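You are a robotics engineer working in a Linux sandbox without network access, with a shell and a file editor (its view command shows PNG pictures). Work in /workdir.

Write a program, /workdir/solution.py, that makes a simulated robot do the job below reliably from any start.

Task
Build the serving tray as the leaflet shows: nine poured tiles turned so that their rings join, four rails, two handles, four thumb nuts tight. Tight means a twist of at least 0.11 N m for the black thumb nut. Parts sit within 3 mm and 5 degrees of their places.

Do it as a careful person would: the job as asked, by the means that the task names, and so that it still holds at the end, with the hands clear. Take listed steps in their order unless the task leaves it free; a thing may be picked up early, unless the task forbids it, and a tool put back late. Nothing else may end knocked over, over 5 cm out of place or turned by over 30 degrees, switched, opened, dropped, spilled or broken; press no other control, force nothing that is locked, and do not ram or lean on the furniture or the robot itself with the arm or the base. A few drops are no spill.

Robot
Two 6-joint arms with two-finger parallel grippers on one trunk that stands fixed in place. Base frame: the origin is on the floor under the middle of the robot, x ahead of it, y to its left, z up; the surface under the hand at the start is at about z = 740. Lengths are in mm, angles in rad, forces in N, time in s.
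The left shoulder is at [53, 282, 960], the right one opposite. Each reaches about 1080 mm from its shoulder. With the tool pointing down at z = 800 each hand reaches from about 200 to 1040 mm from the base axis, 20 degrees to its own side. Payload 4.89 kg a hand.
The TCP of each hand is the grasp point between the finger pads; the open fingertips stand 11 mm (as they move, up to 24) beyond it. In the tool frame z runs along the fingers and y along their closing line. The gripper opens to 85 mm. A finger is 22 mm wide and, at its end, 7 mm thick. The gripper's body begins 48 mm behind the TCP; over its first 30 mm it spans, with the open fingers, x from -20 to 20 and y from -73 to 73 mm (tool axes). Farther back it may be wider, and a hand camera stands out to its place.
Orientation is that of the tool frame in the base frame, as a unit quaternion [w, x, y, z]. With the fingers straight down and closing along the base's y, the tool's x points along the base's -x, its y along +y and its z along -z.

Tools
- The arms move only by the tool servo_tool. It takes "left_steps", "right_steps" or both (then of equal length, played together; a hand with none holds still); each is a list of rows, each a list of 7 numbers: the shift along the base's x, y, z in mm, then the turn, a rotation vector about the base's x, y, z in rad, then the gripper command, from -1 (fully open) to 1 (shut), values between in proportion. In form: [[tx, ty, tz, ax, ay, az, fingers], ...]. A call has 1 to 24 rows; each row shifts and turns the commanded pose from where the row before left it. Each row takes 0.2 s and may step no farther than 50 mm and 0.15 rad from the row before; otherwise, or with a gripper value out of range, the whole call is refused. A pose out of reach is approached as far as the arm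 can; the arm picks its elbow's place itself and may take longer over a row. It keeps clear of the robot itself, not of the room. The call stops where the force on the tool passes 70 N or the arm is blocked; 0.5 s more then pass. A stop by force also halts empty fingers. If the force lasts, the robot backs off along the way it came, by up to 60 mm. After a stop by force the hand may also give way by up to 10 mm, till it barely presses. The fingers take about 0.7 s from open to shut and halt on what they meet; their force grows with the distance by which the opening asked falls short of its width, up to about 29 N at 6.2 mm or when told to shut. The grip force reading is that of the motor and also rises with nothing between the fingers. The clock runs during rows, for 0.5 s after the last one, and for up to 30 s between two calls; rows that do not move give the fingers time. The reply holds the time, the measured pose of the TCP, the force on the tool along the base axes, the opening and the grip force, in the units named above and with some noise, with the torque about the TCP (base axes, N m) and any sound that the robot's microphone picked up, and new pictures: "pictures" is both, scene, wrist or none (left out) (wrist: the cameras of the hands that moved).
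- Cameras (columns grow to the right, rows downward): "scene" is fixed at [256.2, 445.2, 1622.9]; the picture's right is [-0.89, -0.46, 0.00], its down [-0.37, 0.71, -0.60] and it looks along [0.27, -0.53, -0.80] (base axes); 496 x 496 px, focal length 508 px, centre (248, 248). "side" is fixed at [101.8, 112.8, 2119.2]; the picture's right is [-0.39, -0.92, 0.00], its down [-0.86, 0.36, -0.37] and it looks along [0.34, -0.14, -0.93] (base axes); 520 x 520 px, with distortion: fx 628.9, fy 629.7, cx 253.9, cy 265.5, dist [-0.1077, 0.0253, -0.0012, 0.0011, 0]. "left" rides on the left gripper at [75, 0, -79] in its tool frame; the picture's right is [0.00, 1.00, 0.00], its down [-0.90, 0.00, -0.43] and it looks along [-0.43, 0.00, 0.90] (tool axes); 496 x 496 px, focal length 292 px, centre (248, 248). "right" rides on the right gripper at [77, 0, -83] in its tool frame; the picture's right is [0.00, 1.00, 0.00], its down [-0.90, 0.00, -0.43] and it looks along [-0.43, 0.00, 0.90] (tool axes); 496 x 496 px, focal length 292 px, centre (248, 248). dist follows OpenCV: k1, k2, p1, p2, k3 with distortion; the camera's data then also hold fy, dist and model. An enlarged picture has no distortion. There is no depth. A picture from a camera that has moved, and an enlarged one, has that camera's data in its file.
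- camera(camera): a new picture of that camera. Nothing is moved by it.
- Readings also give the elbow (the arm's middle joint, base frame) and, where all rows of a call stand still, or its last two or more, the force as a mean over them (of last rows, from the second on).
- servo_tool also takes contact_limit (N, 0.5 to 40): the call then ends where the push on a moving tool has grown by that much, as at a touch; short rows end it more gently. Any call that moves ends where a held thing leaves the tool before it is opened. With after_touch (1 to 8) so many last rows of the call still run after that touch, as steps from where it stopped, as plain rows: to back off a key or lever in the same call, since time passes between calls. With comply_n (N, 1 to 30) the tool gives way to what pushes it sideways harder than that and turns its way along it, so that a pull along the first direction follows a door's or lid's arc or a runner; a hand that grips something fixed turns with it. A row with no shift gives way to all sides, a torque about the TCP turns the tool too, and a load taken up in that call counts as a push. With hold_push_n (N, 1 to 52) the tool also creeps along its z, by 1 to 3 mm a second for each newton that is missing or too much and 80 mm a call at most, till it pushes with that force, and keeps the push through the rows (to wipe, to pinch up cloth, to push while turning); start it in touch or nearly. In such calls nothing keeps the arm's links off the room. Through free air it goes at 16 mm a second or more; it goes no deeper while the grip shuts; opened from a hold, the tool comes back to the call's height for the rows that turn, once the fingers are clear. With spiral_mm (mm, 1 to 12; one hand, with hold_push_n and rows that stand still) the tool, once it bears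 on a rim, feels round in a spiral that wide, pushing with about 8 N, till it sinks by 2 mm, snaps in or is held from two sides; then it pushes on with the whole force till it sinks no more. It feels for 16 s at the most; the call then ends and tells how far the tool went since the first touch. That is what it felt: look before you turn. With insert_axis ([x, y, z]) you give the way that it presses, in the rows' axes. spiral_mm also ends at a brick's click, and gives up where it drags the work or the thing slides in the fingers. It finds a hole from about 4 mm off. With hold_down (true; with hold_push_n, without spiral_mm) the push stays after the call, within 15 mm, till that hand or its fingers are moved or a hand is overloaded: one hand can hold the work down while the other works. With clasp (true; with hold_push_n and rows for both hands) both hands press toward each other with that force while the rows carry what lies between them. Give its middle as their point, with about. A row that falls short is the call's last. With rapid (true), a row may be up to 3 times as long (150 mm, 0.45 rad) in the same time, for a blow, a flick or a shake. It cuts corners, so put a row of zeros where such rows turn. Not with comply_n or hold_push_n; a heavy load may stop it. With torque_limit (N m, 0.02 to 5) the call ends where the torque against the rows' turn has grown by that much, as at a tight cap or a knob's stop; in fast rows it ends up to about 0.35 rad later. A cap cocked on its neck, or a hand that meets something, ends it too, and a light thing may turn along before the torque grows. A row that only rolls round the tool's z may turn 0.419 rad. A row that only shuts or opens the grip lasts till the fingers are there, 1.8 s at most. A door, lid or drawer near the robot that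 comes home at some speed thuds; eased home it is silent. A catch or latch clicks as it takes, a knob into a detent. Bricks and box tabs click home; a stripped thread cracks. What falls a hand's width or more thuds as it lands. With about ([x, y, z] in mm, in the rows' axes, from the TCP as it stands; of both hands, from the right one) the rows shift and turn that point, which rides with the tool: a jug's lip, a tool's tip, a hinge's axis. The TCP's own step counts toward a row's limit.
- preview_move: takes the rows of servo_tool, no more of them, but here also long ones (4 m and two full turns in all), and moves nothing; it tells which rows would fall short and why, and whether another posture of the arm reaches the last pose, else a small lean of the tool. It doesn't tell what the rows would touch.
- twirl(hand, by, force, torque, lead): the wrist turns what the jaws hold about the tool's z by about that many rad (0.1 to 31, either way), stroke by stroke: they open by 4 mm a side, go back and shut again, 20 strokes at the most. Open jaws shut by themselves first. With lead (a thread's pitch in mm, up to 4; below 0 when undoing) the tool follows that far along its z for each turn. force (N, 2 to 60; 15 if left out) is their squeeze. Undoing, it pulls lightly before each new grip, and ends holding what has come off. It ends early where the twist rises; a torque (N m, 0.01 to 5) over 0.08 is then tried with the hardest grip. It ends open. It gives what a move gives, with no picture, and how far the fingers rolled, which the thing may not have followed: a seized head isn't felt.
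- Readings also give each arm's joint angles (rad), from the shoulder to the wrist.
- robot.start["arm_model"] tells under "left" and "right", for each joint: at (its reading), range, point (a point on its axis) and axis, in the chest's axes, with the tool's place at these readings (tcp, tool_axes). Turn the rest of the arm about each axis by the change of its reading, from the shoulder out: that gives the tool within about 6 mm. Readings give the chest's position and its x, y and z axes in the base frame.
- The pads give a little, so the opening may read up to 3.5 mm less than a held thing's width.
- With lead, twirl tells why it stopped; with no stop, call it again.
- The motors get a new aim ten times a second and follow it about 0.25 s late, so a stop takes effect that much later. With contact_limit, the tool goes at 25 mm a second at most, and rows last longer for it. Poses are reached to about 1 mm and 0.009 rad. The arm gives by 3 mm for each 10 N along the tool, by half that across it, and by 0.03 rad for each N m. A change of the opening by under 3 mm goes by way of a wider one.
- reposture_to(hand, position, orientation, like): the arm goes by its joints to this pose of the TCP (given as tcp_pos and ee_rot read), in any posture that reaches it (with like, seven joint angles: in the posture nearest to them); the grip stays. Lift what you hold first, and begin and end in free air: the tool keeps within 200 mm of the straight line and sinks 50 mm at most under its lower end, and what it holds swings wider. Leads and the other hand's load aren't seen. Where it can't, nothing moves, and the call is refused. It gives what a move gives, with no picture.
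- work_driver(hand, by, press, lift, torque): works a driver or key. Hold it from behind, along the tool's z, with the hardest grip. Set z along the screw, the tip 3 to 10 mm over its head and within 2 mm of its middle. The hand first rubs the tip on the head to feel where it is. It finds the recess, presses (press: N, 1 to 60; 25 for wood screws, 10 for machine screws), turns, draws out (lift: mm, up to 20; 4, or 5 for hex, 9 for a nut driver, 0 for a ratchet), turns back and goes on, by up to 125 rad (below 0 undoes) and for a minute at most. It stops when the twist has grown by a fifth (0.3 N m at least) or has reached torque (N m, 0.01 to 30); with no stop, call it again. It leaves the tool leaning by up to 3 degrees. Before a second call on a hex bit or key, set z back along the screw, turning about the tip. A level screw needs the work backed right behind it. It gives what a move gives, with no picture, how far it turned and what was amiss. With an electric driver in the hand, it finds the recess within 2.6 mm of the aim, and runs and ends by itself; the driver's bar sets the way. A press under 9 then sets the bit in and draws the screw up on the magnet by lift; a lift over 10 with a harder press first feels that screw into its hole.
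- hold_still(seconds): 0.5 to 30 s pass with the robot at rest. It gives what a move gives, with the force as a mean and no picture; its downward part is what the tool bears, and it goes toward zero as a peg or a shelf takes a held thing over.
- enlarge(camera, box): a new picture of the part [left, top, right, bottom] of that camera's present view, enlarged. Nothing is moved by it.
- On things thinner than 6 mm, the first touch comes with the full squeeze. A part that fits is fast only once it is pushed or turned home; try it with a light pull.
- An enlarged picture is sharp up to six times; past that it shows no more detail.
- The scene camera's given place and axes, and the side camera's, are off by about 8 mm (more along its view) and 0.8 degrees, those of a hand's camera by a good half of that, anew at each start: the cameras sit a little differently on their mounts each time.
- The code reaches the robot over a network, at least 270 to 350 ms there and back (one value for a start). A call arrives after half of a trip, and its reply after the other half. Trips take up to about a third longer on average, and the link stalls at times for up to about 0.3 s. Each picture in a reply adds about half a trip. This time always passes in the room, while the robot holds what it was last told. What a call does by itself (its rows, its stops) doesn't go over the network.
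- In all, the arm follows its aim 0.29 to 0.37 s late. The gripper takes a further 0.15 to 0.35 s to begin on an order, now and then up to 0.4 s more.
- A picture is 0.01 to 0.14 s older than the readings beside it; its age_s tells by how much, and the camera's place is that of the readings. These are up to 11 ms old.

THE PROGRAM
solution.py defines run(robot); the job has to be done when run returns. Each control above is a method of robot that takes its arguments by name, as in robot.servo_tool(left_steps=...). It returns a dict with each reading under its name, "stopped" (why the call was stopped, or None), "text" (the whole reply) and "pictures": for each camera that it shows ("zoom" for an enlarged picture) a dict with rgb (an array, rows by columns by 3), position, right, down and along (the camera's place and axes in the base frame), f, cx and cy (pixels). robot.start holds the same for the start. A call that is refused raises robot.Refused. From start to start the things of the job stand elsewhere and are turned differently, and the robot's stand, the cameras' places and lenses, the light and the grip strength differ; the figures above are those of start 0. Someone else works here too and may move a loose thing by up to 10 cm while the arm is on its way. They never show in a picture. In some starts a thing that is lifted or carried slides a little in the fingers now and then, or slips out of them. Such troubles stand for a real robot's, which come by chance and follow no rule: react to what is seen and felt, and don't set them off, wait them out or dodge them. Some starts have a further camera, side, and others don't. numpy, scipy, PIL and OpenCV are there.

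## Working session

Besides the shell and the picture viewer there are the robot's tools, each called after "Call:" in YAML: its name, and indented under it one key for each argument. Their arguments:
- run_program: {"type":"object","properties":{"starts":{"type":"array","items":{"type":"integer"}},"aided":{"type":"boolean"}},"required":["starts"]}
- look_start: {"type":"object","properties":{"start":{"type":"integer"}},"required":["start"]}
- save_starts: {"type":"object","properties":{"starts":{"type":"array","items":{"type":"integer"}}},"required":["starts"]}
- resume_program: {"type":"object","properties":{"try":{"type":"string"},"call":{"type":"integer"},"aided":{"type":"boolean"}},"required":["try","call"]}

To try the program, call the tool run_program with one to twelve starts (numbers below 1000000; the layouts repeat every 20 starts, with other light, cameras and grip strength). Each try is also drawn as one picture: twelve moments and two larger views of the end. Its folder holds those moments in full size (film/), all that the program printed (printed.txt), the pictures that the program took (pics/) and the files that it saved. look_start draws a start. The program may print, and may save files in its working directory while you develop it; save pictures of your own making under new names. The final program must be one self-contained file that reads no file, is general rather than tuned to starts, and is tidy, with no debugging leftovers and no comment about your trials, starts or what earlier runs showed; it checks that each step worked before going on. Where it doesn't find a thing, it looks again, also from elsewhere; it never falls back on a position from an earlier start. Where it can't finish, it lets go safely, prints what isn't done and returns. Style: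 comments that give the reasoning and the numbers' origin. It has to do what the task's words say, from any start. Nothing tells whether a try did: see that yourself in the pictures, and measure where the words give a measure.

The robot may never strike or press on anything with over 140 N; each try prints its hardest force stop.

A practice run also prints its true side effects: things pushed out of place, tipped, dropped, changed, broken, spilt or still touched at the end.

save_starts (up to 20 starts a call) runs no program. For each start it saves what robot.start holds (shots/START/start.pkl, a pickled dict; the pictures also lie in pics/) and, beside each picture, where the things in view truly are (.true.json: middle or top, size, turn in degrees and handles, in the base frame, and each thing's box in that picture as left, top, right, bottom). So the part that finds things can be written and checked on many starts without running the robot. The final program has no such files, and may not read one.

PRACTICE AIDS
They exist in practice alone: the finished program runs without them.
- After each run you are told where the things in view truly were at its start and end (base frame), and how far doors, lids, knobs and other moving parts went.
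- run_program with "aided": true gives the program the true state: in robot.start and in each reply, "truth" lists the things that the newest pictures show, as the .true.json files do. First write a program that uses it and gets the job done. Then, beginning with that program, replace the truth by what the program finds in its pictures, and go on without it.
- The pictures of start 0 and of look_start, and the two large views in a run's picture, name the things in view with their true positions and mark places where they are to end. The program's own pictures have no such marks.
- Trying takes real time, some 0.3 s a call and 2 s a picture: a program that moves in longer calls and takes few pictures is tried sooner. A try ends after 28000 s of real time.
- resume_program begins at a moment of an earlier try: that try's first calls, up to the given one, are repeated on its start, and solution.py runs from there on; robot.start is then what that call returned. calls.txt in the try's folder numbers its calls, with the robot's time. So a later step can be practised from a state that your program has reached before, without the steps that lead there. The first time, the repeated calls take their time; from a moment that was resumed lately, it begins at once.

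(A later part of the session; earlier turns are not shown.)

```bash
cd /workdir && sed -n 1,290p src/e_job.py
```

```text
# ---------------------------------------------------------------- the job

def tool_over(height, angle, lean, opening):
    """The tool's pose in a part's axes, with the fingertips' lowest corner at that height over its middle."""
    # Leaning about the closing line dips one corner of the 22 mm wide fingertips. It is kept 3 mm off the middle.
    return (pose([0, 0, height + 3 * np.sin(abs(lean))], angle, turn([0, lean, 0]))
            @ pose([-8 * np.sign(lean), 0, tip_length(opening)], axes=DOWN))


class Grasp:
    """A way to take a part: the tool's pose in the part's axes, and the opening with which it comes down."""

    def __init__(self, kind, angle, tips, play, lean):
        self.T = tool_over(tips, angle, lean, kind.width)
        self.angle, self.tips = angle, tips
        self.opening = kind.width + 2 * play + 4 * (kind is HANDLE)


class Job(Workplace):

    def __init__(self, robot):
        super().__init__(robot)
        self.setbacks, self.chance = 0, np.random.default_rng(0)

    # ---- planning

    def luck(self):
        """After setbacks some chance comes into the costs, so that the same try is not made over and over."""
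        return self.chance.uniform(0, 2 * self.setbacks)

    def room(self, T, opening, but=None):
        """Room (mm) round the hand at that pose. Room below counts fourfold: the way down is felt."""
        points = apply(T, hand_points(opening))
        gaps = [box_gaps(points, *box) for box in self.obstacles(but)]
        return min(self.table.gap_to_tall(points) - 9, self.table.gap_to_clutter(points),
                   *(np.maximum(beside, 4 * above - 3).min() for beside, above in gaps))

    def grasps(self, arm, part, leans=(0.0,)):
        """The best feasible grasp, with its cost, for each heading from which the part can be taken."""
        kind = part.kind
        count = 12 if kind is NUT else 2 if kind.long else 4
        for angle in np.arange(count) * 2 * np.pi / count:
            options = []
            for tips, play, lean in itertools.product(kind.tips, (6, 3), leans):
                grasp = Grasp(kind, angle, tips, play, lean)
                T = part.T @ grasp.T
                if arm.reaches(T) and arm.reaches(raised(T, 60)):
                    room = self.room(T, grasp.opening, part)
                    if room > 0.5 and apply(T, hand_points(kind.width))[:, 2].min() > self.table.z + 1.5:
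                        cost = 12 / min(room, play, 6) + (tips - kind.tips[0]) / 2 + 15 / min(room + 3, 15)
                        cost += sum(1 + 6 * np.cos(angle - other) ** 2 for other in part.tried)
                        options.append((cost + abs(yaw_of(T)) + 10 * abs(lean) + self.luck(), grasp))
            if options:
                yield min(options, key=lambda option: option[0])

    def can_put(self, arm, T, opening):
        return (arm.reaches(T) and arm.reaches(raised(T, 50))
                and self.table.gap_to_tall(apply(T, hand_points(opening))) > 8)

    def under_fingers(self, T):
        """The height of what the fingertips come down on, for the tool at T in the base's axes."""
        cells = [tuple(np.round(apply(T, [0, side * PITCH, 0])[:2] / PITCH).astype(int)) for side in (-1, 1)]
        return EDGE.height if any(cell in self.tray.cells for cell in cells) else RIB

    def places(self, kind):
        """The open steps for that kind of part, each with all the poses in which the part may sit there."""
        count = 12 if kind is NUT else kind.turns
        return [(step, step[1] @ pose(yaw=i * 2 * np.pi / count))
                for step in self.todo if step[0] is kind for i in range(count)]

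    def ways_in(self, arm, kind, grasp):
        """The places that the arm can fill with that grasp: (cost, step, the part's pose there)."""
        for step, slot in self.places(kind):
            T = self.base @ slot @ grasp.T
            if self.can_put(arm, T, grasp.opening):
                # A stroke on a nut is half a turn: begun at 90 degrees, it keeps the camera off the leaflet.
                cost = 3 * abs(yaw_of(T) - QUARTER) if kind is NUT else abs(yaw_of(T))
                yield cost + (self.under_fingers(slot @ grasp.T) / 2 if kind.cell else 0), step, slot

    def plan(self, kind, parts):
        """The best (arm, part, grasp, step, slot) that takes one of the parts to a place, or None."""
        plans = []
        for arm, part in itertools.product(self.arms, parts):
            for cost, grasp in self.grasps(arm, part):
                cost += (arm is not self.active) + 20 * (part.kind is not kind)
                for more, step, slot in self.ways_in(arm, kind, grasp):
                    way = np.linalg.norm((self.base @ slot - part.T)[:2, 3]) / 300
                    plans.append((cost + more + way, arm, part, grasp, step, slot))
        return min(plans, key=lambda plan: plan[0])[1:] if plans else None

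    def spots(self, arm, part, tool):
        """Free places on the table, nearest first, for the part with the tool at that pose in the place's axes."""
        kind, boxes = part.kind, self.obstacles(part)
        places = plane_points(pose([*part.T[:2, 3], self.table.z]), 600, 600, 30).reshape(-1, 3)
        outline = plane_points(np.eye(4), *kind.half, 10).reshape(-1, 3)
        # A hand that lies far over needs room to draw back, too.
        margin = 3 + 30 * abs(tool[2, 1])
        for place in places[np.argsort(np.linalg.norm(places - part.T[:3, 3], axis=1))]:
            if self.table.is_free(place[None], 30):
                for spin in (0, 1, -1, 2, -2, 3, -3, 4):
                    T = pose(place, np.arctan2(part.T[1, 0], part.T[0, 0]) + spin * np.pi / 4)
                    points = apply(T, outline)
                    if (self.table.is_free(points, 30) and self.can_put(arm, T @ tool, kind.width + 12)
                            and all(box_gaps(points, *box)[0].min() > 19 + margin for box in boxes)
                            and self.room(T @ tool, kind.width + 12, part) > margin):
                        yield T

    def make_way(self, kind, wanted):
        """Moves a wanted part to where it can be taken to its place, or else moves a neighbour that hems it in."""
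        def distance(part):
            points = plane_points(part.T, *part.kind.half, 5).reshape(-1, 3)
            return min(box_gaps(points, p.T, p.kind.half, 0)[0].min() for p in wanted)

        for part in wanted + sorted((p for p in self.loose if p not in wanted and distance(p) < 20), key=distance):
            options = [(cost, arm, grasp) for arm in self.arms
                       for cost, grasp in self.grasps(arm, part, (0, 0.25, -0.25, 0.5, -0.5))]
            for _, arm, grasp in sorted(options, key=lambda option: option[0]):
                self.loose.remove(part)
                spot = next((T for T in itertools.islice(self.spots(arm, part, grasp.T), 0, 600, 7)
                             if part not in wanted or self.plan(kind, [Part(kind, T)])), None)
                self.loose.append(part)
                if spot is not None:
                    self.use(arm)
                    self.pick(arm, part, grasp, alike(part.kind))
                    return self.put_down(arm, spot)
        self.drag(wanted[self.chance.integers(len(wanted))])

    # ---- taking, carrying and putting down

    def close_on(self, arm, tool, kind):
        """Goes down along the fingers to that pose, gently, and shuts them."""
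        if not arm.move(tool, step=5, contact_limit=4) and (inverse(tool) @ arm.T)[2, 3] < -2.5:
            raise Trouble(f"the fingers met something beside the {kind.name}")
        arm.grip(0)

    def pick(self, arm, part, grasp, sorts):
        """Takes the part, after a close look from just above it, if it is of one of these sorts."""
        kind = part.kind
        part.tried.append(grasp.angle)
        arm.set_opening(grasp.opening)
        clear = max(kind.tall - grasp.tips, 0) + 6
        self.travel(arm, raised(part.T @ grasp.T, max(clear + 10, 38 - grasp.tips)))
        view = arm.look(corners(part.T, *(kind.half + 12), kind.height))
        flat = spread(kind, 2.5, 2.5, 0.01, 0.01, 0.01, 1.7)
        fits = [(*fit_rim([view], part.T @ pose([shift, 0, 0]), sort.rim(), flat, 6.0), sort)
                for sort in alike(kind) for shift in ((0, -8, 8) if kind.long else (0,))]
        T, good, sort = max(fits, key=lambda fit: fit[1])
        # Two thirds of a long part's rim are its sides, which fit however far it has slid along them.
        if (good < (0.8 if kind.long else 0.6) or (kind.cell and not is_turned_so(view, kind, T))
                or (kind is NUT and shares(view, evidence(view, kind, []), kind, T)[0] < 0.5)):
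            self.loose.remove(part)
            raise Lost(part, f"the {kind.name} is not where it was")
        part.kind, part.T, part.sure = sort, T, True
        self.rest_on_table(part)
        if sort not in sorts:
            raise Trouble(f"on a close look the {kind.name} is the other sort")
        tool = T @ grasp.T
        arm.go(tool @ pose([0, 0, -clear]), rest=2)
        if grasp.opening < kind.width + 10 or self.room(tool, grasp.opening, part) < 2.5:
            arm.settle(tool @ pose([0, 0, -clear]), corners(np.eye(4), 11, kind.width / 2), 0.6)
        self.close_on(arm, tool, kind)
        if abs(arm.width - kind.width) > 3:
            raise Trouble(f"the fingers did not shut on the {kind.name} squarely")
        self.loose.remove(part)
        # The fingers centre the part and square it up; only along them it stays where it was.
        x, _, z = apply(inverse(arm.T), T[:3, 3])
        arm.load, arm.held = part, pose([x, 0, z], axes=inverse(grasp.T)[:3, :3])

    def carry(self, arm, goal):
        """Carries the load gently to that pose of the tool, 15 mm above whatever lies along its way."""
        kind = arm.load.kind
        body = [plane_points(arm.held @ pose(z * UP), *kind.half, 10).reshape(-1, 3) for z in (0, kind.tall)]
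        points = np.concatenate([hand_points(kind.width), *body])
        path = self.route(arm, goal, self.table.z + 60)
        swept = np.concatenate([apply(at_height(between(a, b, t), self.table.z), points)
                                for a, b in zip(path, path[1:]) for t in np.linspace(0, 1, 40)])
        swept = swept[swept[:, 2] < self.table.z + 80]
        floor = self.table.z + np.where(self.table.beside_clutter(swept) < 15, Table.CLUTTER, 20)
        for T, half, height in self.obstacles():
            near = box_gaps(swept, T, half, height)[0] < 15
            floor[near] = np.maximum(floor[near], corners(T, *half, height)[:, 2].max())
        level = self.table.z + (floor + 15 - swept[:, 2]).max()
        arm.go(*[at_height(T, max(T[2, 3], level)) for T in path], goal, step=25)

    def check_grip(self, arm):
        if arm.is_empty():
            raise Trouble(f"the {arm.load.kind.name} is no longer in the fingers")

    def check_hold(self, arm):
        """Measures how the load sits in the fingers. It counts as having slid only if that fits clearly better."""
        self.check_grip(arm)
        kind, T = arm.load.kind, arm.T @ arm.held
        view = arm.look(corners(T, *(kind.half + 10), kind.height))
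        pivot = arm.T @ pose([0, 0, tip_length(kind.width) - 4])
        roll = 0.3 if kind is HANDLE else 0.03
        stayed = fit_rim([view], T, kind.rim(), spread(kind, 0.6, 0.4, 0.4, roll, 0.3, 0.1), 2.0, pivot)
        slid = fit_rim([view], T, kind.rim(), spread(kind, 3, 0.4, 2.5, roll, 3, 0.1), 7.0, pivot)
        T, good = slid if slid[1] > stayed[1] + 0.1 else stayed
        if good < 0.5:
            raise Trouble(f"the {kind.name} sits askew in the fingers")
        arm.held = inverse(arm.T) @ T

    def let_go(self, arm):
        arm.grip(min(arm.width + 8, 85))
        arm.load = None

    def put_down(self, arm, spot=None):
        """Puts the load on a free place. If it is held askew, the hand rolls it upright as far as it can."""
        part, kind = arm.load, arm.load.kind
        roll = np.arctan2(-arm.held[2, 1], -arm.held[2, 2])
        # The hand's body meets the table when it lies over by more than 70 degrees with a handle, 57 with the
        # rest. That tips them past their balance. A part held deep in the fingers would stay on the lower one.
        shallow = apply(arm.held, UP * kind.height / 2)[2] > tip_length(arm.width) + 1
        most = 1.22 if kind is HANDLE else 1.0 * shallow
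        resting = rolled(roll - np.clip(roll, -most, most) * (abs(roll) > 0.6 or kind.long), kind.tall / 2)
        resting = raised(resting, -kind.lowest(resting))
        tool = resting @ inverse(arm.held)
        for spot in [spot] if spot is not None else itertools.islice(self.spots(arm, part, tool), 0, 60, 20):
            goal = spot @ tool
            self.carry(arm, pose(goal[:3, 3] + 45 * UP, yaw_of(goal), DOWN) if abs(tool[2, 1]) > 0.3 else raised(goal, 18))
            arm.go(raised(goal, 45 if abs(tool[2, 1]) > 0.3 else 18), step=25)
            arm.move(raised(goal, -3), step=4, contact_limit=3)
            self.check_grip(arm)
            if arm.T[2, 3] < goal[2, 3] + 12:
                break
        else:
            raise Trouble(f"there is no room to put the {kind.name} down")
        if abs(roll) < 0.1:
            self.let_go(arm)
            part.T = spot
            self.loose.append(part)
            return
        # The hand rises as it opens, so that its lower finger stays off the table, and draws back level.
        arm.set_opening(arm.width + 6)
        arm.load = None
        arm.go(raised(arm.aim, 3 * abs(tool[2, 1])), rest=4)
        back = pose(-30 * goal[:3, 2] * [1, 1, 0]) @ arm.aim
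        arm.go(back, step=5, rest=0)
        arm.go(raised(back, 70), pose(back[:3, 3] + 90 * UP, yaw_of(back), DOWN))
        raise Lost(Part(kind, spot), f"the {kind.name} has been laid down anew")

    # ---- parts that lie badly

    def set_right(self, part):
        """Takes a part that has fallen over or lies on something by its middle line, and lays it on the table."""
        if part.kind in RAILS and sum(p.kind is part.kind for p in self.loose) > len(self.places(part.kind)) / 2:
            part.flip()
        kind, line, roll = part.kind, part.grip_line(), roll_of(part.T)
        width = 10 if kind is HANDLE else 20 if kind.long else kind.height
        # The pads lie against flat faces; the handle's round bar is taken from straight above.
        lean = 0 if kind is HANDLE else np.clip(wrap(roll, QUARTER), -0.35, 0.35)
        depths = (4,) if kind is HANDLE else (-6,) if kind is NUT else (-3,) if self.is_on_table(part) else (3, -1)
        options = []
        for arm, along, depth, play, angle in itertools.product(
                self.arms, np.array([0, 1, -1, 2, -2]) * (11 if kind is HANDLE else 25 * kind.long),
                depths, (8, 5), (0, np.pi)):
            T = line @ rolled(lean) @ pose([along, 0, 0]) @ tool_over(-depth, angle, 0, width)
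            if arm.reaches(T) and self.table.gap_to_tall(apply(T, hand_points(width + 2 * play))) > 8:
                cost = -min(self.room(T, width + 2 * play, part), 6) + abs(along) / 20 + abs(yaw_of(T)) - (depth + play) / 3
                options.append((cost + (arm is not self.active) + self.luck(), arm, T, width + 2 * play))
        if not options or (self.setbacks > 4 and self.chance.uniform() < 0.3):
            return self.drag(part)
        _, arm, tool, opening = min(options, key=lambda option: option[0])
        self.use(arm)
        arm.set_opening(opening)
        self.loose.remove(part)
        self.travel(arm, tool @ pose([0, 0, -30]))
        self.close_on(arm, tool, kind)
        if arm.is_empty():
            raise Lost(part, f"the fingers missed the {kind.name}")
        square = line @ rolled(roll if kind is HANDLE else roll - wrap(roll, QUARTER) + lean) @ rolled(-roll)
        arm.load, arm.held = part, inverse(arm.T) @ square @ inverse(line) @ part.T
        # The lower end is raised first: if it is over a stud, it binds as long as the part is tilted.
        level = pose(arm.T[:3, 3] + UP * (3 + 120 * abs(arm.T[2, 0])), yaw_of(arm.T), DOWN)
        if not arm.move(level, raised(level, 30), step=4, contact_limit=5) and not arm.is_empty():
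            arm.move(tool, step=4, contact_limit=5)
            self.let_go(arm)
            raise Lost(part, f"the {kind.name} is caught on something")
        self.check_grip(arm)
        self.put_down(arm)

    def slide(self, arm, tool, way):
        """Sets the shut fingertips down on a part, and moves it that way under a light push."""
        self.use(arm)
        arm.set_opening(0)
        self.travel(arm, raised(tool, 12))
        if not arm.move(raised(tool, -5), step=2, contact_limit=3):
            arm.move(pose(way) @ arm.aim, step=np.clip(np.linalg.norm(way) / 20, 1, 6), hold_push_n=4)
```

```bash
cd /workdir && sed -n 290,560p src/e_job.py; cat src/dev.py src/x5.py src/x8.py; cat my/mk.sh
```

```text
            arm.move(pose(way) @ arm.aim, step=np.clip(np.linalg.norm(way) / 20, 1, 6), hold_push_n=4)
        arm.go(raised(arm.aim, 20))

    def drag(self, part):
        """Slides a part that the fingers cannot get round to where they can."""
        kind, boxes = part.kind, self.obstacles(part)
        outline = plane_points(part.T, *kind.half, 8).reshape(-1, 3)

        def gap(points):
            return min(box_gaps(points, *box)[0].min() for box in boxes)

        ways = []
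        for way in np.concatenate([length * CIRCLE[::2] for length in (30, 70, 120, 180)]):
            swept = np.concatenate([outline + t * way for t in np.linspace(0, 1, 12)])
            if (self.table.is_free(outline + way, 10) and self.table.beside_clutter(swept).min() > min(
                    3, self.table.beside_clutter(outline).min() - 1)
                    and self.table.gap_to_tall(swept) > min(5, self.table.gap_to_tall(outline) - 1)):
                pushes_others = gap(swept) < min(3, gap(outline) - 0.5)
                ways.append((np.linalg.norm(way) / 30 + 10 * pushes_others + max(15 - gap(outline + way), 0)
                             + self.luck(), way))
        top = pose(part.grip_line()[:3, 3] + UP * (4.5 if kind is HANDLE else kind.height / 2))
        for _, way in sorted(ways, key=lambda option: option[0]):
            for lean, arm, angle in itertools.product((0, 0.3, -0.3, 0.55, -0.55), self.arms, np.arange(-5, 6) / 2):
                tool = top @ tool_over(0, angle, lean, 0)
                path = [pose(t * way) @ tool for t in (0, 0.3, 0.6, 1)]
                if all(arm.reaches(T) and self.room(T, 0, part) > 0.5 for T in path):
                    self.loose.remove(part)
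                    self.slide(arm, tool, way)
                    raise Lost(Part(kind, pose(way) @ part.T), f"the {kind.name} had to be dragged clear")
        raise Trouble(f"the {kind.name} cannot be got at")

    # ---- fitting the parts

    def line_up(self, arm, slot, height):
        """Brings the load to that height above its place. Returns the tool's pose for the place itself."""
        kind = arm.load.kind
        self.carry(arm, raised(self.base @ slot @ inverse(arm.held), height + 12))
        self.check_hold(arm)
        goal = self.base @ slot @ inverse(arm.held)
        keys = corners(arm.held, *((STUD, 0) if kind.long else (20, 20) if kind.cell else (0, 0)))
        arm.go(raised(goal, height), rest=2)
        arm.settle(raised(goal, height), keys, 0.65 if kind.long else 0.5)
        return goal

    def lay_tile(self, arm, slot):
        """Lowers the tile till it, or the fingertips, bear on something, and lets it go."""
        floor = max(self.under_fingers(slot @ inverse(arm.held)) - arm.held[2, 3] + tip_length(50), 0)
        goal = self.line_up(arm, slot, max(floor, RIB) + 2)
        arm.move(raised(goal, floor - 2), step=2, contact_limit=3)
        if arm.stopped and "left the tool" in arm.stopped:
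            raise Trouble("the tile slipped out")
        self.let_go(arm)

    def work_down(self, arm, goal, height, first):
        """Wiggles the load under a light push, toward `first` to begin with, till it is down to that height."""
        second = np.cross(UP, first)
        for size in (1.0, 1.5, 2.0):
            if arm.T[2, 3] < goal[2, 3] + height:
                break
            here = at_height(goal, arm.aim[2, 3])
            shifts = (first, second, -first, -second, 0 * first)
            arm.move(*[pose(size * shift) @ here for shift in shifts], step=size / 2.5, hold_push_n=5)
        return arm.T[2, 3] < goal[2, 3] + height

    def slip_on(self, arm, slot):
        """Lowers a rail or handle over its two studs and all the way down, so that it cannot jam halfway."""
        kind = arm.load.kind
        entry = STUD_TIP - slot[2, 3] - 9 * (kind is HIGH_RAIL)
        for _ in range(3):
            goal = self.line_up(arm, slot, entry + 1.5)
            arm.move(raised(goal, entry - 4), step=2, contact_limit=6)
            if arm.T[2, 3] < goal[2, 3] + entry - 2.5:
                break
            arm.go(raised(goal, entry + 8), step=5)
        else:
            raise Trouble(f"the {kind.name} does not go over its studs")
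        # The holes have 0.5 mm of play. Kept outward, a rail misses the ribs and leaves room for the next.
        outward = self.base[:3, :2] @ slot[:2, 3] / STUD
        goal = pose(0.6 * outward * (kind in RAILS)) @ goal
        arm.move(raised(goal, entry - 6), raised(goal, -1.5), step=3, contact_limit=4)
        self.check_grip(arm)
        self.work_down(arm, goal, 1.5, outward)
        self.let_go(arm)

    def screw_on(self, arm, slot):
        """Lowers the nut over its stud's plain tip onto the thread, which begins 6 mm above its seat."""
        entry = STUD_TIP - slot[2, 3]
        goal = self.line_up(arm, slot, entry + 1.5)
        arm.move(raised(goal, entry - 5.5), step=1, contact_limit=3)
        self.check_grip(arm)
        if not self.work_down(arm, goal, entry - 3, self.base[:3, 0]):
            raise Trouble("the thumb nut does not go over its stud")
        self.let_go(arm)
        self.tighten(arm, slot)

    def tighten(self, arm, slot):
        """Turns the nut on this stud till it is tight: six turns at 1 mm a turn, two at a time."""
        seat = (self.base @ slot)[:3, 3] + UP * (NUT.tips[0] + tip_length(NUT.width))
        # The hand lags behind the nut as it turns, so it is set to the nut's height anew each time.
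        for height in (6, 4, 2, 0.3, 0, 0):
            arm.move(pose(seat + height * UP, yaw_of(arm.aim), DOWN), step=3, contact_limit=4)
            arm.read(self.robot.twirl(hand=arm.name, by=4 * np.pi, force=15, torque=TWIST, lead=1.0))
            arm.aim = arm.T
            arm.set_opening(max(arm.width, NUT.width + 10))
            if "torque asked for" in str(arm.stopped):
                return
        raise Lost(Part(NUT, self.base @ slot), "the thumb nut does not get tight")

    def misfit(self, kind, slot, T):
        """How far (mm) the part's corners are from their places, sideways and in height."""
        half = kind.half * (kind is not NUT)
        off = corners(inverse(self.base @ slot) @ T, *half) - corners(np.eye(4), *half)
        return np.linalg.norm(off[:, :2], axis=1).max(), np.abs(off[:, 2]).max()

    def sits(self, views, kind, slot):
        """Whether the views show the part in that place, and a tile turned the right way."""
        T, good = fit_rim(views, self.base @ slot, kind.rim(), spread(kind, 1, 1, 1, 0.5, 1, 0.01 + (kind is not NUT)))
        return good > 0.6 and max(self.misfit(kind, slot, T)) < 2 and (not kind.cell or is_turned_so(views[-1], kind, T))

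    def inspect(self, step, slot, part=None):
        """Checks that the part is in its place, and counts the step as done. A tile that is nearly so is rubbed in."""
        kind, tray = step[0], Tray([*self.tray.done, step])
        if part is None:
            arm = self.active
            arm.go(raised(arm.aim, 15))
            views = [arm.look(corners(self.base @ slot, *(kind.half + 8), kind.height)), self.look_at_base(tray)]
        if part is not None or not self.sits(views, kind, slot):
            part = part or Part(kind, self.base @ slot)
            for tries_left in (2, 1, 0):
                if not self.examine(part):
                    raise Lost(part, f"the {kind.name} is not in its place")
                aside, high = self.misfit(kind, slot, part.T)
                if max(aside, high) < 2.2 and part.kind is kind:
                    break
                if not (kind.cell and aside < 12 and tries_left):
                    part.sure = True
                    self.loose.append(part)
                    raise Trouble(f"the {kind.name} does not sit in its place")
                way = (self.base @ slot - part.T)[:3, 3] * [1, 1, 0]
                top = pose(apply(part.T, UP * kind.height)) @ tool_over(0, 0, 0, 0)
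                self.slide(self.active, top, way * (1 + 2 / max(np.linalg.norm(way), 0.1)))
                self.look_at_base(tray)
                part.T = self.base @ slot
        self.tray, self.setbacks = tray, 0
        self.todo = [other for other in self.todo if other is not step]

    def finish_in_place(self, part):
        """If the part has dropped into or onto a place of its own, finishes that step. Returns whether it has."""
        kind = part.kind
        for step, slot in self.places(kind) if kind is self.todo[0][0] else []:
            aside, high = self.misfit(kind, slot, part.T)
            if kind is NUT and aside < 4 and high < 12:
                grasp = Grasp(NUT, 0, NUT.tips[0], 6, 0)
                ways = [(cost + (arm is not self.active), arm, spun) for arm in self.arms
                        for cost, other, spun in self.ways_in(arm, NUT, grasp) if other is step]
                if not ways:
                    raise Trouble("neither arm gets to the thumb nut on its stud")
                _, arm, slot = min(ways, key=lambda way: way[0])
                self.use(arm)
                self.look_at_studs(arm, slot, [0])
                self.loose.remove(part)
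                arm.set_opening(grasp.opening)
                self.travel(arm, raised(self.base @ slot @ grasp.T, 22))
                self.tighten(arm, slot)
                self.inspect(step, slot)
                return True
            if kind is not NUT and max(aside, high) < (12 if kind.cell else 3) and not part.sure:
                self.loose.remove(part)
                self.inspect(step, slot, part)
                return True
        return False

    # ---- the whole

    def fit_next(self):
        """Does the next step, or else something that brings it nearer."""
        kind = self.todo[0][0]
        if self.lacks(kind):
            self.search(kind, self.base[:3, 3])
        # The sort of a rail is sure only after a close look.
        parts = [p for p in self.loose if p.kind is kind or (p.kind in alike(kind) and not p.sure)]
        stray = next((p for p in self.loose if self.is_stray(p)), None)
        if stray:
            if self.finish_in_place(stray):
                return
            if stray.kind.long or (stray.kind is NUT and tilt_of(stray.T) > 0.8):
                return self.set_right(stray)
            kind, parts = stray.kind, [stray]
        elif not parts:
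            # One rail too many is of the other sort, so it has landed upside down: the one that was found last.
            return self.set_right([p for p in self.loose if p.kind in alike(kind)][-1])
        plan = self.plan(kind, parts) if kind is self.todo[0][0] else None
        if plan is None:
            self.setbacks += 1
            return self.make_way(kind, parts)
        arm, part, grasp, step, slot = plan
        if arm is not self.active or not self.tray.done:
            self.use(arm)
            self.look_at_base(self.tray)
            self.use(arm)
        if not kind.cell:
            self.look_at_studs(arm, slot, [0] if kind is NUT else [-STUD, STUD])
        self.pick(arm, part, grasp, [kind])
        (self.lay_tile if kind.cell else self.screw_on if kind is NUT else self.slip_on)(arm, slot)
        self.inspect(step, slot)

    def free_hand(self, arm):
        """Gets the hand empty and clear. Returns the part that has slipped out of it, if any."""
        slipped = None
        if arm.load:
            slipped = Part(arm.load.kind, arm.T @ arm.held)
            arm.move(raised(arm.aim, 15), step=4, contact_limit=10)
            if not arm.is_empty():
                slipped = self.put_down(arm)
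            arm.load = None
        elif arm.fingers > 0.9 and not arm.is_empty():
            self.let_go(arm)
        arm.go(at_height(arm.aim, max(arm.aim[2, 3], self.table.z + 120)), within=20)
        arm.set_opening(85)
        return slipped

    def recover(self, trouble):
        """Gets back to a known state: the hand empty and clear, and the base and all parts located."""
        lost = self.free_hand(self.active) or (trouble.part if isinstance(trouble, Lost) else None)
        self.look_at_base(self.tray)
        if lost and self.lacks(lost.kind):
            self.search(lost.kind, lost.T[:3, 3])

    def review(self):
        """Checks that the tiles still sit; the step for one that does not is open again."""
        view = self.look_at_base(self.tray)
        off = [step for step in self.tray.done if step[0].cell and not self.sits([view], *step)]
        self.tray = Tray([step for step in self.tray.done if not any(step is other for other in off)])
        self.todo = off + self.todo

    def build(self):
        """Works through the steps. The tiles are reviewed before the rails hem them in, and again at the end."""
        trouble, reviews = None, [10, 0]
        while self.todo or reviews:
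            try:
                if trouble:
                    self.recover(trouble)
                trouble = None
                if reviews and len(self.todo) == reviews[0]:
                    reviews.pop(0)
                    self.review()
                elif self.todo:
                    self.fit_next()
            except (Trouble, self.robot.Refused) as new:
                print(f"Setback: {new}.")
                trouble, self.setbacks = new, self.setbacks + 1
            if self.setbacks > 15:
                raise Trouble("too many setbacks in a row")

    def leave(self):
        for arm in self.arms:
            self.free_hand(arm)
            self.park(arm)

import pickle, time, traceback, sys
np.set_printoptions(precision=2, suppress=True, linewidth=200)
class Recorder:
    def __init__(s, robot):
        s._r=robot; s.start=robot.start; s.Refused=robot.Refused; s.log=[('start',{},robot.start)]; s.t=0
    def __getattr__(s, name):
        f=getattr(s._r,name)
        def call(**kw):
            r=f(**kw); s.log.append((name,kw,r)); s.t=r.get('time_s',s.t)
            for p in r.get('pictures',{}).values(): p['index']=len(s.log)-1
            if name=='twirl': h=kw['hand']; say('    twirl',kw['by'],'->',r[h+'_tcp_pos'],r[h+'_grip_width'],r[h+'_moment'],r['text'].split('chest axes')[1].split('\n',1)[1].replace('\n','; '))
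            return r
        return call
    def save(s):
        out=[]
        for n,kw,r in s.log:
            r=dict(r); r['pictures']={k:dict(v,rgb=cv2.imencode('.jpg',v['rgb'],[cv2.IMWRITE_JPEG_QUALITY,97,cv2.IMWRITE_JPEG_SAMPLING_FACTOR,cv2.IMWRITE_JPEG_SAMPLING_FACTOR_444])[1]) for k,v in r.get('pictures',{}).items()}
            out.append((n,kw,r))
        pickle.dump((out,NOTES),open('log.pkl','wb'))
NOTES=[]; REC=[None]; JOB=[None]
import builtins
LINES=[]
def say(*w): LINES.append(' '.join(map(str,[f'[{len(REC[0].log)-1} {REC[0].t:.0f}s]',*w])))
def print(*w): say('**',*w); BRIEF.append(f'[{len(REC[0].log)-1}] '+('DROP' if 'left the tool' in str(w) else ' '.join(map(str,w)).replace('Setback: ','').replace('the ','').replace('is not where it was','moved')[:60]))
BRIEF=[]
def d6(A,B):
    d=inverse(A)@B; return f'{d[:3,3].round(1)} {np.degrees(rotvec(d[:3,:3])).round(1)}'
def wrapit(owner,name,after=None,before=None):
    f=owner[name] if isinstance(owner,dict) else getattr(owner,name)
    def g(*a,**k):
        caller=sys._getframe(1)
        while caller.f_code.co_name.startswith('<'): caller=caller.f_back
        c=caller.f_code.co_name
        b=before(c,*a,**k) if before else None
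        r=f(*a,**k)
        if after: after(c,b,r,*a,**k)
        return r
    if isinstance(owner,dict): owner[name]=g
    else: setattr(owner,name,g)
def _vi(c,b,r,s,picture,mount=np.zeros(6),tt=0.0): s.index=picture.get('index',0); s.mount=np.array(mount); s.tt=tt
wrapit(View,'__init__',_vi)
def _fr(c,b,r,views,T,rim,spread,reach=3.0,pivot=None):
    kind=next((k.name for k in KINDS if k.rim() is rim),'stud' if rim is STUD_RIM else 'tray')
    NOTES.append(dict(tag=c,kind=kind,views=[(v.index,v.mount) for v in views],T0=T,T=r[0],good=r[1],spread=spread,reach=reach,pivot=pivot))
    say('    rim',c,kind,d6(T,r[0]) if pivot is None else d6(pivot,r[0]@inverse(T)@pivot),f'g{r[1]:.2f}',f'like {likeness(views[0],KIND_[kind],r[0],0. if KIND_[kind].cell else 6.)[0]:.2f}' if kind in KIND_ and c!='check_hold' else '')
KIND_={k.name:k for k in KINDS}
wrapit(globals(),'fit_rim',_fr)
def _cl(c,b,r,views,kind,T,*a,**k):
    if c!='find_parts': say('    climb',c,kind.name,d6(T,r[1]),f'{r[0]:.2f}')
wrapit(globals(),'climb',_cl)
def _rb(c,b,r,views,base,*a,**k):
    say('    ribs',c,len(views),d6(base,r[0]),'n',r[2],(r[1]*[1,1,1,1e3,1e3,1e3]).round(2) if 'mount' in k else '')
wrapit(globals(),'fit_ribs',_rb)
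def _mv(c,b,r,arm,*goals,**k):
    if ('contact_limit' in k or not r or 'hold_push_n' in k) and goals: say('    move',c,'free' if r else 'STOP '+arm.stopped[12:75],'off',(arm.T-goals[-1])[:3,3].round(1),'F',arm.force,'M',arm.moment,'w',arm.width)
wrapit(Arm,'move',_mv)
wrapit(Arm,'settle',lambda c,b,r,*a,**k: say('    settled',round(r,2),'calls',len(REC[0].log)-b),lambda c,*a,**k: len(REC[0].log))
wrapit(Job,'pick',lambda c,b,r,s,arm,*a: say('    picked w',arm.width,arm.held[:3,3]),lambda c,s,arm,part,g,*a: say('PICK',part.kind.name,arm.name,part.T[:3,3].round(),'yaw',round(np.degrees(yaw_of(part.T@g.T))),'tilt',round(np.degrees(tilt_of(part.T))),'tips',g.tips,'open',g.opening,'room',round(s.room(part.T@g.T,g.opening,part),1)))
wrapit(Job,'line_up',None,lambda c,s,arm,slot,h: say('  line_up',slot[:3,3].round(),'yaw',round(np.degrees(yaw_of(s.base@slot@inverse(arm.held)))),'h',round(h,1)))
wrapit(Job,'work_down',lambda c,b,r,s,arm,goal,*a: say('    down',r,round(arm.T[2,3]-goal[2,3],1),'calls',len(REC[0].log)-b),lambda c,*a,**k: len(REC[0].log))
wrapit(Job,'misfit',lambda c,b,r,*a: c!='finish_in_place' and say('    misfit',np.round(r,1)))
def _ev(c,b,r,view,kind,known): view.known=[(p.kind.name,p.T) for p in known]
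wrapit(globals(),'evidence',_ev)
def _fb(c,b,r,views,signs,kind,T):
    NOTES.append(dict(tag='body',kind=kind.name,views=[(v.index,v.mount) for v in views],tts=[v.tt for v in views],known=views[0].known,T0=T,T=r))
    say('    body',kind.name,r[:3,3].round(1),'roll',round(np.degrees(roll_of(r))),'pitch',round(np.degrees(r[2,0])),[shares(v,s,kind,r).round(2).tolist() for v,s in zip(views,signs)])
wrapit(globals(),'fit_body',_fb)
wrapit(globals(),'find_patches',lambda c,b,r,*a: say('    patches',[(p.T[:2,3].round().tolist(),round(float(p.score),2)) for p in r[:5]]))
wrapit(globals(),'shares',lambda c,b,r,v,s,k,T: c in('pick','suspects') and say('    shares',c,k.name,r.round(2)))
for n_ in ('search','examine','make_way','put_down','recover','find_base','slide','drag','set_right','review','tighten'):
    wrapit(Job,n_,(lambda c,b,r,s,*a: say('  examined',r,a[0].kind.name,a[0].T[:3,3].round(1),'tilt',round(np.degrees(tilt_of(a[0].T))),'roll',round(np.degrees(roll_of(a[0].T))),'on table',s.is_on_table(a[0]))) if n_=='examine' else None,lambda c,s,*a,n_=n_: say(' ',n_.upper()))
def _ts(c,b,r,s,found):
    NOTES.append(dict(tag='prepared',index=len(REC[0].log)-1,base=s.base,mounts=[a.mount for a in s.arms],loose=[(p.kind.name,p.T,p.score) for p in s.loose],table=dict(vars(s.table),points=None)))
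    say('STOCK base',s.base[:3,3],round(np.degrees(yaw_of(s.base)),1),'foot',s.table.foot,{k.name:[round(float(p.score),2) for p in s.loose if p.kind is k] for k in KINDS})
wrapit(Job,'take_stock',_ts)
def run(robot):
    rec=REC[0]=Recorder(robot)
    try: experiment(rec)
    except Exception as e: say(traceback.format_exc()); BRIEF.append('EXC '+repr(e)[:90])
    finally:
        rec.save(); open('dev.txt','w').write('\n'.join(LINES)+'\n')
        builtins.print('left to do:',len(JOB[0].todo) if JOB[0] else '?','|',' '.join(BRIEF[:7]+BRIEF[7:][-1:]))
def experiment(robot):
    job=JOB[0]=Job(robot)
    job.prepare()
    if SKIP_TILES: job.todo=job.todo[9:]
    job.build()
    job.leave()
    say('DONE')
SKIP_TILES=False
def experiment(robot):
    job=JOB[0]=Job(robot)
    job.prepare()
    if SKIP_TILES: job.todo=job.todo[9:]
    job.build()
    job.leave()
    say('DONE')
SKIP_TILES=True
cd /workdir; cat src/[a-f]_*.py > my/sol.py; cat my/sol.py src/dev.py src/${1:-x5}.py > solution.py; python3 -c "import ast;ast.parse(open('solution.py').read())"
```

```bash
cd /workdir && sh my/mk.sh x5 && ls runs | tail -3
```

```text
017_start83
017_start84
017_start85
```

Call:
run_program:
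  starts: [74,75,76,79,80,85]

```text
start 74: the program ran to its end; ended at 2404 s after 771 calls; force stops 0; side effects: none; picture: runs/018_start74/film.png
truly, at the start (base frame, mm): 
truly, at the end (base frame, mm): studded base middle [672.0, -10.0, 762.0], turned -91.0 degrees; gold tile middle [673.0, -10.0, 757.0], turned -1.0 degrees; teal tile middle [672.0, -64.0, 757.0], turned 179.0 degrees; teal tile middle [674.0, 43.0, 757.0], turned -1.0 degrees; teal tile middle [619.0, -10.0, 757.0], turned 89.0 degrees; teal tile middle [726.0, -11.0, 757.0], turned -91.0 degrees; blue tile middle [727.0, 42.0, 757.0], turned -1.0 degrees; blue tile middle [620.0, 43.0, 757.0], turned 89.0 degrees; blue tile middle [618.0, -62.0, 757.0], turned 179.0 degrees; blue tile middle [724.0, -65.0, 757.0], turned -91.0 degrees; walnut rail middle [764.0, -12.0, 761.0], turned -91.0 degrees; walnut rail middle [581.0, -8.0, 761.0], turned -91.0 degrees; walnut rail middle [675.0, 81.0, 761.0], turned 179.0 degrees; walnut rail middle [670.0, -101.0, 761.0], turned 179.0 degrees; gold handle middle [673.0, 81.0, 788.0], turned -1.0 degrees; gold handle middle [670.0, -101.0, 788.0], turned -1.0 degrees
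left to do: 0 | [138] edge tile had to be dragged clear. [274] edge tile had to be dragged clear. [295] edge tile had to be dragged clear. [312] edge tile had to be dragged clear. [365] DROP [472] handle moved. [514] fingers met something beside handle. [666] DROP

start 75: the program ran to its end; ended at 1838 s after 821 calls; force stops 0; side effects: none; picture: runs/018_start75/film.png
truly, at the start (base frame, mm): 
truly, at the end (base frame, mm): 
left to do: 16 | [70] middle tile moved. [89] DROP [129] DROP [209] edge tile has been laid down anew. [246] DROP [359] edge tile had to be dragged clear. [392] base is not to be found. EXC Trouble('too many setbacks in a row')

start 76: the program ran to its end; ended at 2916 s after 909 calls; force stops 0; side effects: none; picture: runs/018_start76/film.png
truly, at the start (base frame, mm): 
truly, at the end (base frame, mm): studded base middle [551.0, 41.0, 762.0], turned -85.0 degrees; gold tile middle [551.0, 41.0, 757.0], turned 5.0 degrees; teal tile middle [499.0, 36.0, 757.0], turned 95.0 degrees; teal tile middle [604.0, 46.0, 757.0], turned -85.0 degrees; teal tile middle [556.0, -11.0, 757.0], turned -175.0 degrees; teal tile middle [547.0, 93.0, 757.0], turned 5.0 degrees; blue tile middle [600.0, 98.0, 757.0], turned 5.0 degrees; blue tile middle [495.0, 89.0, 757.0], turned 95.0 degrees; blue tile middle [503.0, -16.0, 757.0], turned -176.0 degrees; blue tile middle [609.0, -7.0, 757.0], turned -86.0 degrees; walnut rail middle [460.0, 34.0, 761.0], turned 95.0 degrees; walnut rail middle [643.0, 48.0, 761.0], turned -85.0 degrees; walnut rail middle [545.0, 132.0, 761.0], turned -175.0 degrees; walnut rail middle [558.0, -50.0, 761.0], turned -175.0 degrees; gold handle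 middle [544.0, 132.0, 788.0], turned 5.0 degrees; gold handle middle [558.0, -50.0, 788.0], turned 5.0 degrees
left to do: 0 | [90] edge tile moved. [290] edge tile had to be dragged clear. [328] edge tile had to be dragged clear. [344] edge tile had to be dragged clear. [360] edge tile had to be dragged clear. [470] DROP [636] thumb nut had to be dragged clear. [864] edge tile had to be dragged clear.

start 79: the program ran to its end; ended at 1033 s after 425 calls; force stops 0; side effects: none; picture: runs/018_start79/film.png
truly, at the start (base frame, mm): 
truly, at the end (base frame, mm): 
left to do: 15 | [74] DROP [168] fingers did not shut on edge tile squarely. [173] edge tile moved. [267] DROP [333] edge tile had to be dragged clear. [369] fingers did not shut on edge tile squarely. [375] edge tile moved. EXC Trouble('too many setbacks in a row')

start 80: the program ran to its end; ended at 854 s after 356 calls; force stops 0; side effects: none; picture: runs/018_start80/film.png
truly, at the start (base frame, mm): 
truly, at the end (base frame, mm): 
left to do: 15 | [241] edge tile had to be dragged clear. [263] edge tile had to be dragged clear. [302] fingers met something beside edge tile. [311] fingers met something beside edge tile. [319] fingers did not shut on edge tile squarely. [320] DROP [330] fingers met something beside edge tile. EXC Trouble('too many setbacks in a row')

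start 85: the program ran to its end; ended at 2279 s after 704 calls; force stops 0; side effects: tile is still touched; picture: runs/018_start85/film.png
truly, at the start (base frame, mm): 
truly, at the end (base frame, mm): studded base middle [709.0, 33.0, 762.0], turned -93.0 degrees; gold tile middle [709.0, 33.0, 757.0], turned 87.0 degrees; teal tile middle [762.0, 30.0, 757.0], turned -93.0 degrees; teal tile middle [706.0, -19.0, 757.0], turned 177.0 degrees; teal tile middle [712.0, 86.0, 757.0], turned -3.0 degrees; teal tile middle [656.0, 36.0, 757.0], turned 87.0 degrees; blue tile middle [653.0, -18.0, 757.0], turned 177.0 degrees; blue tile middle [658.0, 88.0, 757.0], turned 87.0 degrees; blue tile middle [764.0, 83.0, 757.0], turned -3.0 degrees; blue tile middle [759.0, -22.0, 757.0], turned -93.0 degrees; walnut rail middle [618.0, 37.0, 761.0], turned 87.0 degrees; walnut rail middle [800.0, 29.0, 761.0], turned -93.0 degrees; walnut rail middle [714.0, 124.0, 761.0], turned 177.0 degrees; walnut rail middle [704.0, -58.0, 761.0], turned 177.0 degrees; gold handle middle [713.0, 124.0, 788.0], turned 177.0 degrees; gold handle middle [705.0, -58.0, 788.0], turned -3.0 degrees
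left to do: 5 | [569] thumb nut has been laid down anew. [582] thumb nut moved. [595] thumb nut moved. [650] fingers met something beside middle tile. [657] fingers met something beside middle tile. [665] fingers did not shut on middle tile squarely. [666] DROP EXC Trouble('too many setbacks in a row')
```

```bash
cd /workdir && grep -n -B22 -A22 "had to be dragged" runs/018_start80/dev.txt | cut -c1-170 | head -120
```

```text
149-[209 474s]   SEARCH
150-[211 479s]   EXAMINE
151-[217 492s]     climb examine edge tile [-2.2 -1.5 12.4] [-12.1   0.2   0.8] 0.69
152-[217 492s]     rim examine edge tile [-0.7  0.6  0.3] [12.4 -0.1 -2.5] g0.90 like 0.72
153-[217 492s]   examined True edge tile [ 579.9 -108.9  752.8] tilt 0 roll 0 on table False
154-[217 492s]   EXAMINE
155-[223 504s]     climb examine edge tile [-2.1  0.3 11. ] [11.9 -4.9  0.9] 0.66
156-[223 504s]     rim examine edge tile [-1.5  0.2  1.4] [-10.6   4.   -2.2] g0.89 like 0.71
157-[223 504s]   examined True edge tile [631.3 -53.4 752.6] tilt 2 roll 1 on table False
158-[223 504s]   EXAMINE
159-[229 516s]     climb examine edge tile [-0.1 -0.1 12.7] [ 6.9 -6.9  0.4] 0.62
160-[229 516s]     rim examine edge tile [-1.7  0.5 -0.4] [-7.5  7.4 -1.8] g0.91 like 0.72
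161-[229 516s]   examined True edge tile [525.9 -57.3 752.5] tilt 1 roll -1 on table False
162-[229 516s]   EXAMINE
163-[235 528s]     climb examine middle tile [ 0.  0. 12.] [3.4 0.2 6.9] 0.65
164-[235 528s]     rim examine middle tile [-1.   0.1  0.6] [-2.9 -0.5 -4.5] g0.84 like 0.66
165-[235 528s]   examined True middle tile [578.6 -55.6 752.9] tilt 1 roll 1 on table False
166-[235 528s]   MAKE_WAY
167-[235 528s]   DRAG
168-[235 528s]   SLIDE
169-[239 547s]     move slide STOP ow 9 (left hand): the force on the tool changed by as much as w off [ 0.2 -0.2  4. ] F [-0.1  0.4  0. ] M [ 0.    0.   -0.04] w 0.1
170-[240 552s]     move slide free off [ -0.5   1.4 -21.8] F [-0.06  0.96  3.77] M [ 0.03  0.04 -0.03] w 0.1
171:[241 554s] ** Setback: the edge tile had to be dragged clear.
172-[241 554s]   RECOVER
173-[244 563s]     climb look_at_base base [ 0. -1.  0.] [ 0.  -0.   0.6] 0.44
174-[244 563s]     ribs look_at_base 1 [0.7 0.9 0. ] [ 0.  -0.  -2.7] n 2 
175-[244 563s]     rim look_at_base tray [-0.5 -0.4  0. ] [0.  0.  2.1] g1.00 
176-[244 563s]   SEARCH
177-[246 568s]   EXAMINE
178-[252 581s]     climb examine edge tile [-7.5  4.3 12.9] [12.  -3.4 -0.5] 0.69
179-[252 581s]     rim examine edge tile [-1.1 -1.2 -0.1] [-12.2   3.5  -1. ] g0.95 like 0.73
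180-[252 581s]   examined True edge tile [577.   -2.7 752.8] tilt 0 roll 0 on table False
181-[252 581s]   EXAMINE
182-[258 594s]     climb examine edge tile [ 3.7 -4.4 12.4] [-13.4   0.2  -1.6] 0.70
183-[258 594s]     rim examine edge tile [-1.   0.7  0.4] [13.4  0.3 -1.4] g0.98 like 0.72
184-[258 594s]   examined True edge tile [ 580.1 -108.7  752.9] tilt 0 roll 0 on table False
185-[258 594s]   MAKE_WAY
186-[258 594s]   DRAG
187-[258 594s]   SLIDE
188-[260 606s]     move slide STOP ow 9 (left hand): the force on the tool changed by as much as w off [0.2 0.1 4.2] F [-0.8 -0.5 -0.3] M [0.02 0.02 0.  ] w 0.0
189-[262 615s]     move slide free off [  7.7  -1.3 -21.8] F [-0.39  1.7   3.47] M [ 0.04  0.02 -0.03] w 0.0
190:[263 617s] ** Setback: the edge tile had to be dragged clear.
191-[263 617s]   RECOVER
192-[266 623s]     climb look_at_base base [-7.9 -7.  -0. ] [-0.  -0.  -3.4] 0.44
193-[266 623s]     ribs look_at_base 1 [ 0.4 -0.   0. ] [-0.  -0.   1.9] n 2 
194-[266 623s]     rim look_at_base tray [-0.3 -0.   0. ] [-0.  -0.  -2.5] g0.99 
195-[266 623s]   SEARCH
196-[268 628s]   EXAMINE
197-[274 642s]     climb examine edge tile [-7.4  4.9 15.3] [18.9  0.7 -3.4] 0.68
198-[274 642s]     rim examine edge tile [-1.1 -1.6 -1.9] [-17.5  -1.    3.3] g0.93 like 0.74
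199-[274 642s]   examined True edge tile [573.1 -10.  753.4] tilt 1 roll 1 on table False
200-[274 642s]   EXAMINE
201-[280 654s]     climb examine edge tile [-3.7 -3.8 15.2] [ 13.7 -13.7   1.7] 0.64
202-[280 654s]     rim examine edge tile [-3.2 -2.4 -1.5] [-13.2  12.5  -3.7] g0.99 like 0.73
203-[280 654s]   examined True edge tile [624.4 -65.  752.7] tilt 1 roll 1 on table False
204-[280 654s]   EXAMINE
205-[286 665s]     climb examine edge tile [ 3.1 -4.9 13.3] [-12.1   3.2  -2.2] 0.69
206-[286 665s]     rim examine edge tile [-0.3  1.1 -0.5] [12.4 -2.8 -1.6] g0.96 like 0.71
207-[286 665s]   examined True edge tile [ 568.4 -117.   752.8] tilt 0 roll 0 on table False
208-[286 665s]   EXAMINE
209-[292 678s]     climb examine edge tile [ 0.3  6.  11.2] [-0.   5.2  0. ] 0.66
210-[292 678s]     rim examine edge tile [0.5 0.2 0.9] [-0.  -4.5 -2. ] g0.98 like 0.72
211-[292 678s]   examined True edge tile [518.8 -61.  752.3] tilt 1 roll 0 on table False
212-[292 678s]   MAKE_WAY
--
238-[319 741s]   RECOVER
239-[320 743s]     move go STOP ow 3 (right hand): the held thing left the tool; the commanded  off [  0.2   0.1 -49.4] F [-1.  -0.3  1.2] M [ 0.05 -0.06  0.03] w 0.1
240-[320 743s] ** Setback: the right arm was stopped (stopped in row 3 (right hand): the held thing left the tool; the commanded pose is now the measured one).
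241-[320 743s]   RECOVER
242-[323 748s]     climb look_at_base base [0. 0. 0.] [0.  0.  0.6] 0.42
243-[323 748s]     ribs look_at_base 1 [ 0.7  0.  -0. ] [-0.  0. -3.] n 2 
244-[323 748s]     rim look_at_base tray [-0.8  0.2  0. ] [0.  0.  2.3] g0.99 
245-[323 748s]   MAKE_WAY
246-[323 748s] PICK edge tile right [ 568. -117.  753.] yaw -2 tilt 0 tips 2.5 open 56 room 0.7
247-[325 757s]     rim pick edge tile [-1.2 -0.3  0. ] [ 0.  0. -0.] g1.00 like 0.71
248-[329 764s]     settled 0.57 calls 3
249-[330 766s]     move close_on STOP ow 4 (right hand): the force on the tool changed by as much as  off [-3.   0.9  5.9] F [-0.6 -1.3  0.7] M [-0.02  0.   -0.01] w 56.6
250-[330 766s] ** Setback: the fingers met something beside the edge tile.
251-[330 766s]   RECOVER
252-[333 772s]     climb look_at_base base [0. 0. 0.] [0. 0. 0.] 0.42
253-[333 772s]     ribs look_at_base 1 [ 0.5 -0.1  0. ] [-0.  -0.   2.7] n 2 
254-[333 772s]     rim look_at_base tray [-0.5  0.3  0. ] [-0.   0.  -2.6] g0.98 
255-[333 772s]   MAKE_WAY
256-[333 772s]   DRAG
257-[333 772s]   SLIDE
258-[336 791s]     move slide STOP ow 9 (left hand): the force on the tool changed by as much as w off [-0.2  0.3  3.9] F [ 0.4 -0.2  0.3] M [-0.02  0.01  0.02] w 0.1
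259-[338 800s]     move slide free off [  7.7   1.7 -21.9] F [-0.73  1.46  2.98] M [0.07 0.04 0.01] w 0.1
260:[339 802s] ** Setback: the middle tile had to be dragged clear.
261-[339 802s]   RECOVER
262-[342 808s]     climb look_at_base base [0. 0. 0.] [-0.  -0.   0.6] 0.43
263-[342 808s]     ribs look_at_base 1 [ 0.9 -0.5  0. ] [ 0.  -0.   2.3] n 2 
264-[342 808s]     rim look_at_base tray [ 1.  -1.1  0. ] [-0.  -0.  -1.2] g0.80 
265-[342 808s]   SEARCH
266-[344 812s]   EXAMINE
267-[350 828s]     climb examine middle tile [-5.6 -5.4 10.5] [  1.   -2.3 -42.9] 0.68
268-[350 828s]     rim examine middle tile [-1.3  0.3  2. ] [-2.2  0.8  0.2] g0.97 like 0.69
269-[350 828s]   examined True middle tile [571.6 -63.9 752.7] tilt 1 roll 0 on table False
270-[350 828s]   MAKE_WAY
271-[350 828s]   DRAG
272-[350 828s]   SLIDE
273-[353 843s]     move slide STOP ow 10 (left hand): the force on the tool changed by as much as  off [0.7 0.8 3.5] F [-0.7 -1.   0.8] M [ 0.04 -0.01 -0.05] w 0.0
274-[355 852s]     move slide free off [  0.2  -0.3 -22.1] F [-0.13  0.48  3.66] M [ 0.01 -0.01 -0.03] w 0.0
275:[356 854s] ** Setback: the edge tile had to be dragged clear.
276-[356 854s] Traceback (most recent call last):
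277-  File "solution.py", line 1796, in run
278-    try: experiment(rec)
279-         ~~~~~~~~~~^^^^^
280-  File "solution.py", line 1805, in experiment
281-    job.build()
282-    ~~~~~~~~~^^
283-  File "solution.py", line 1712, in build
284-    raise Trouble("too many setbacks in a row")
285-<run_path>.Trouble: too many setbacks in a row
286-
```

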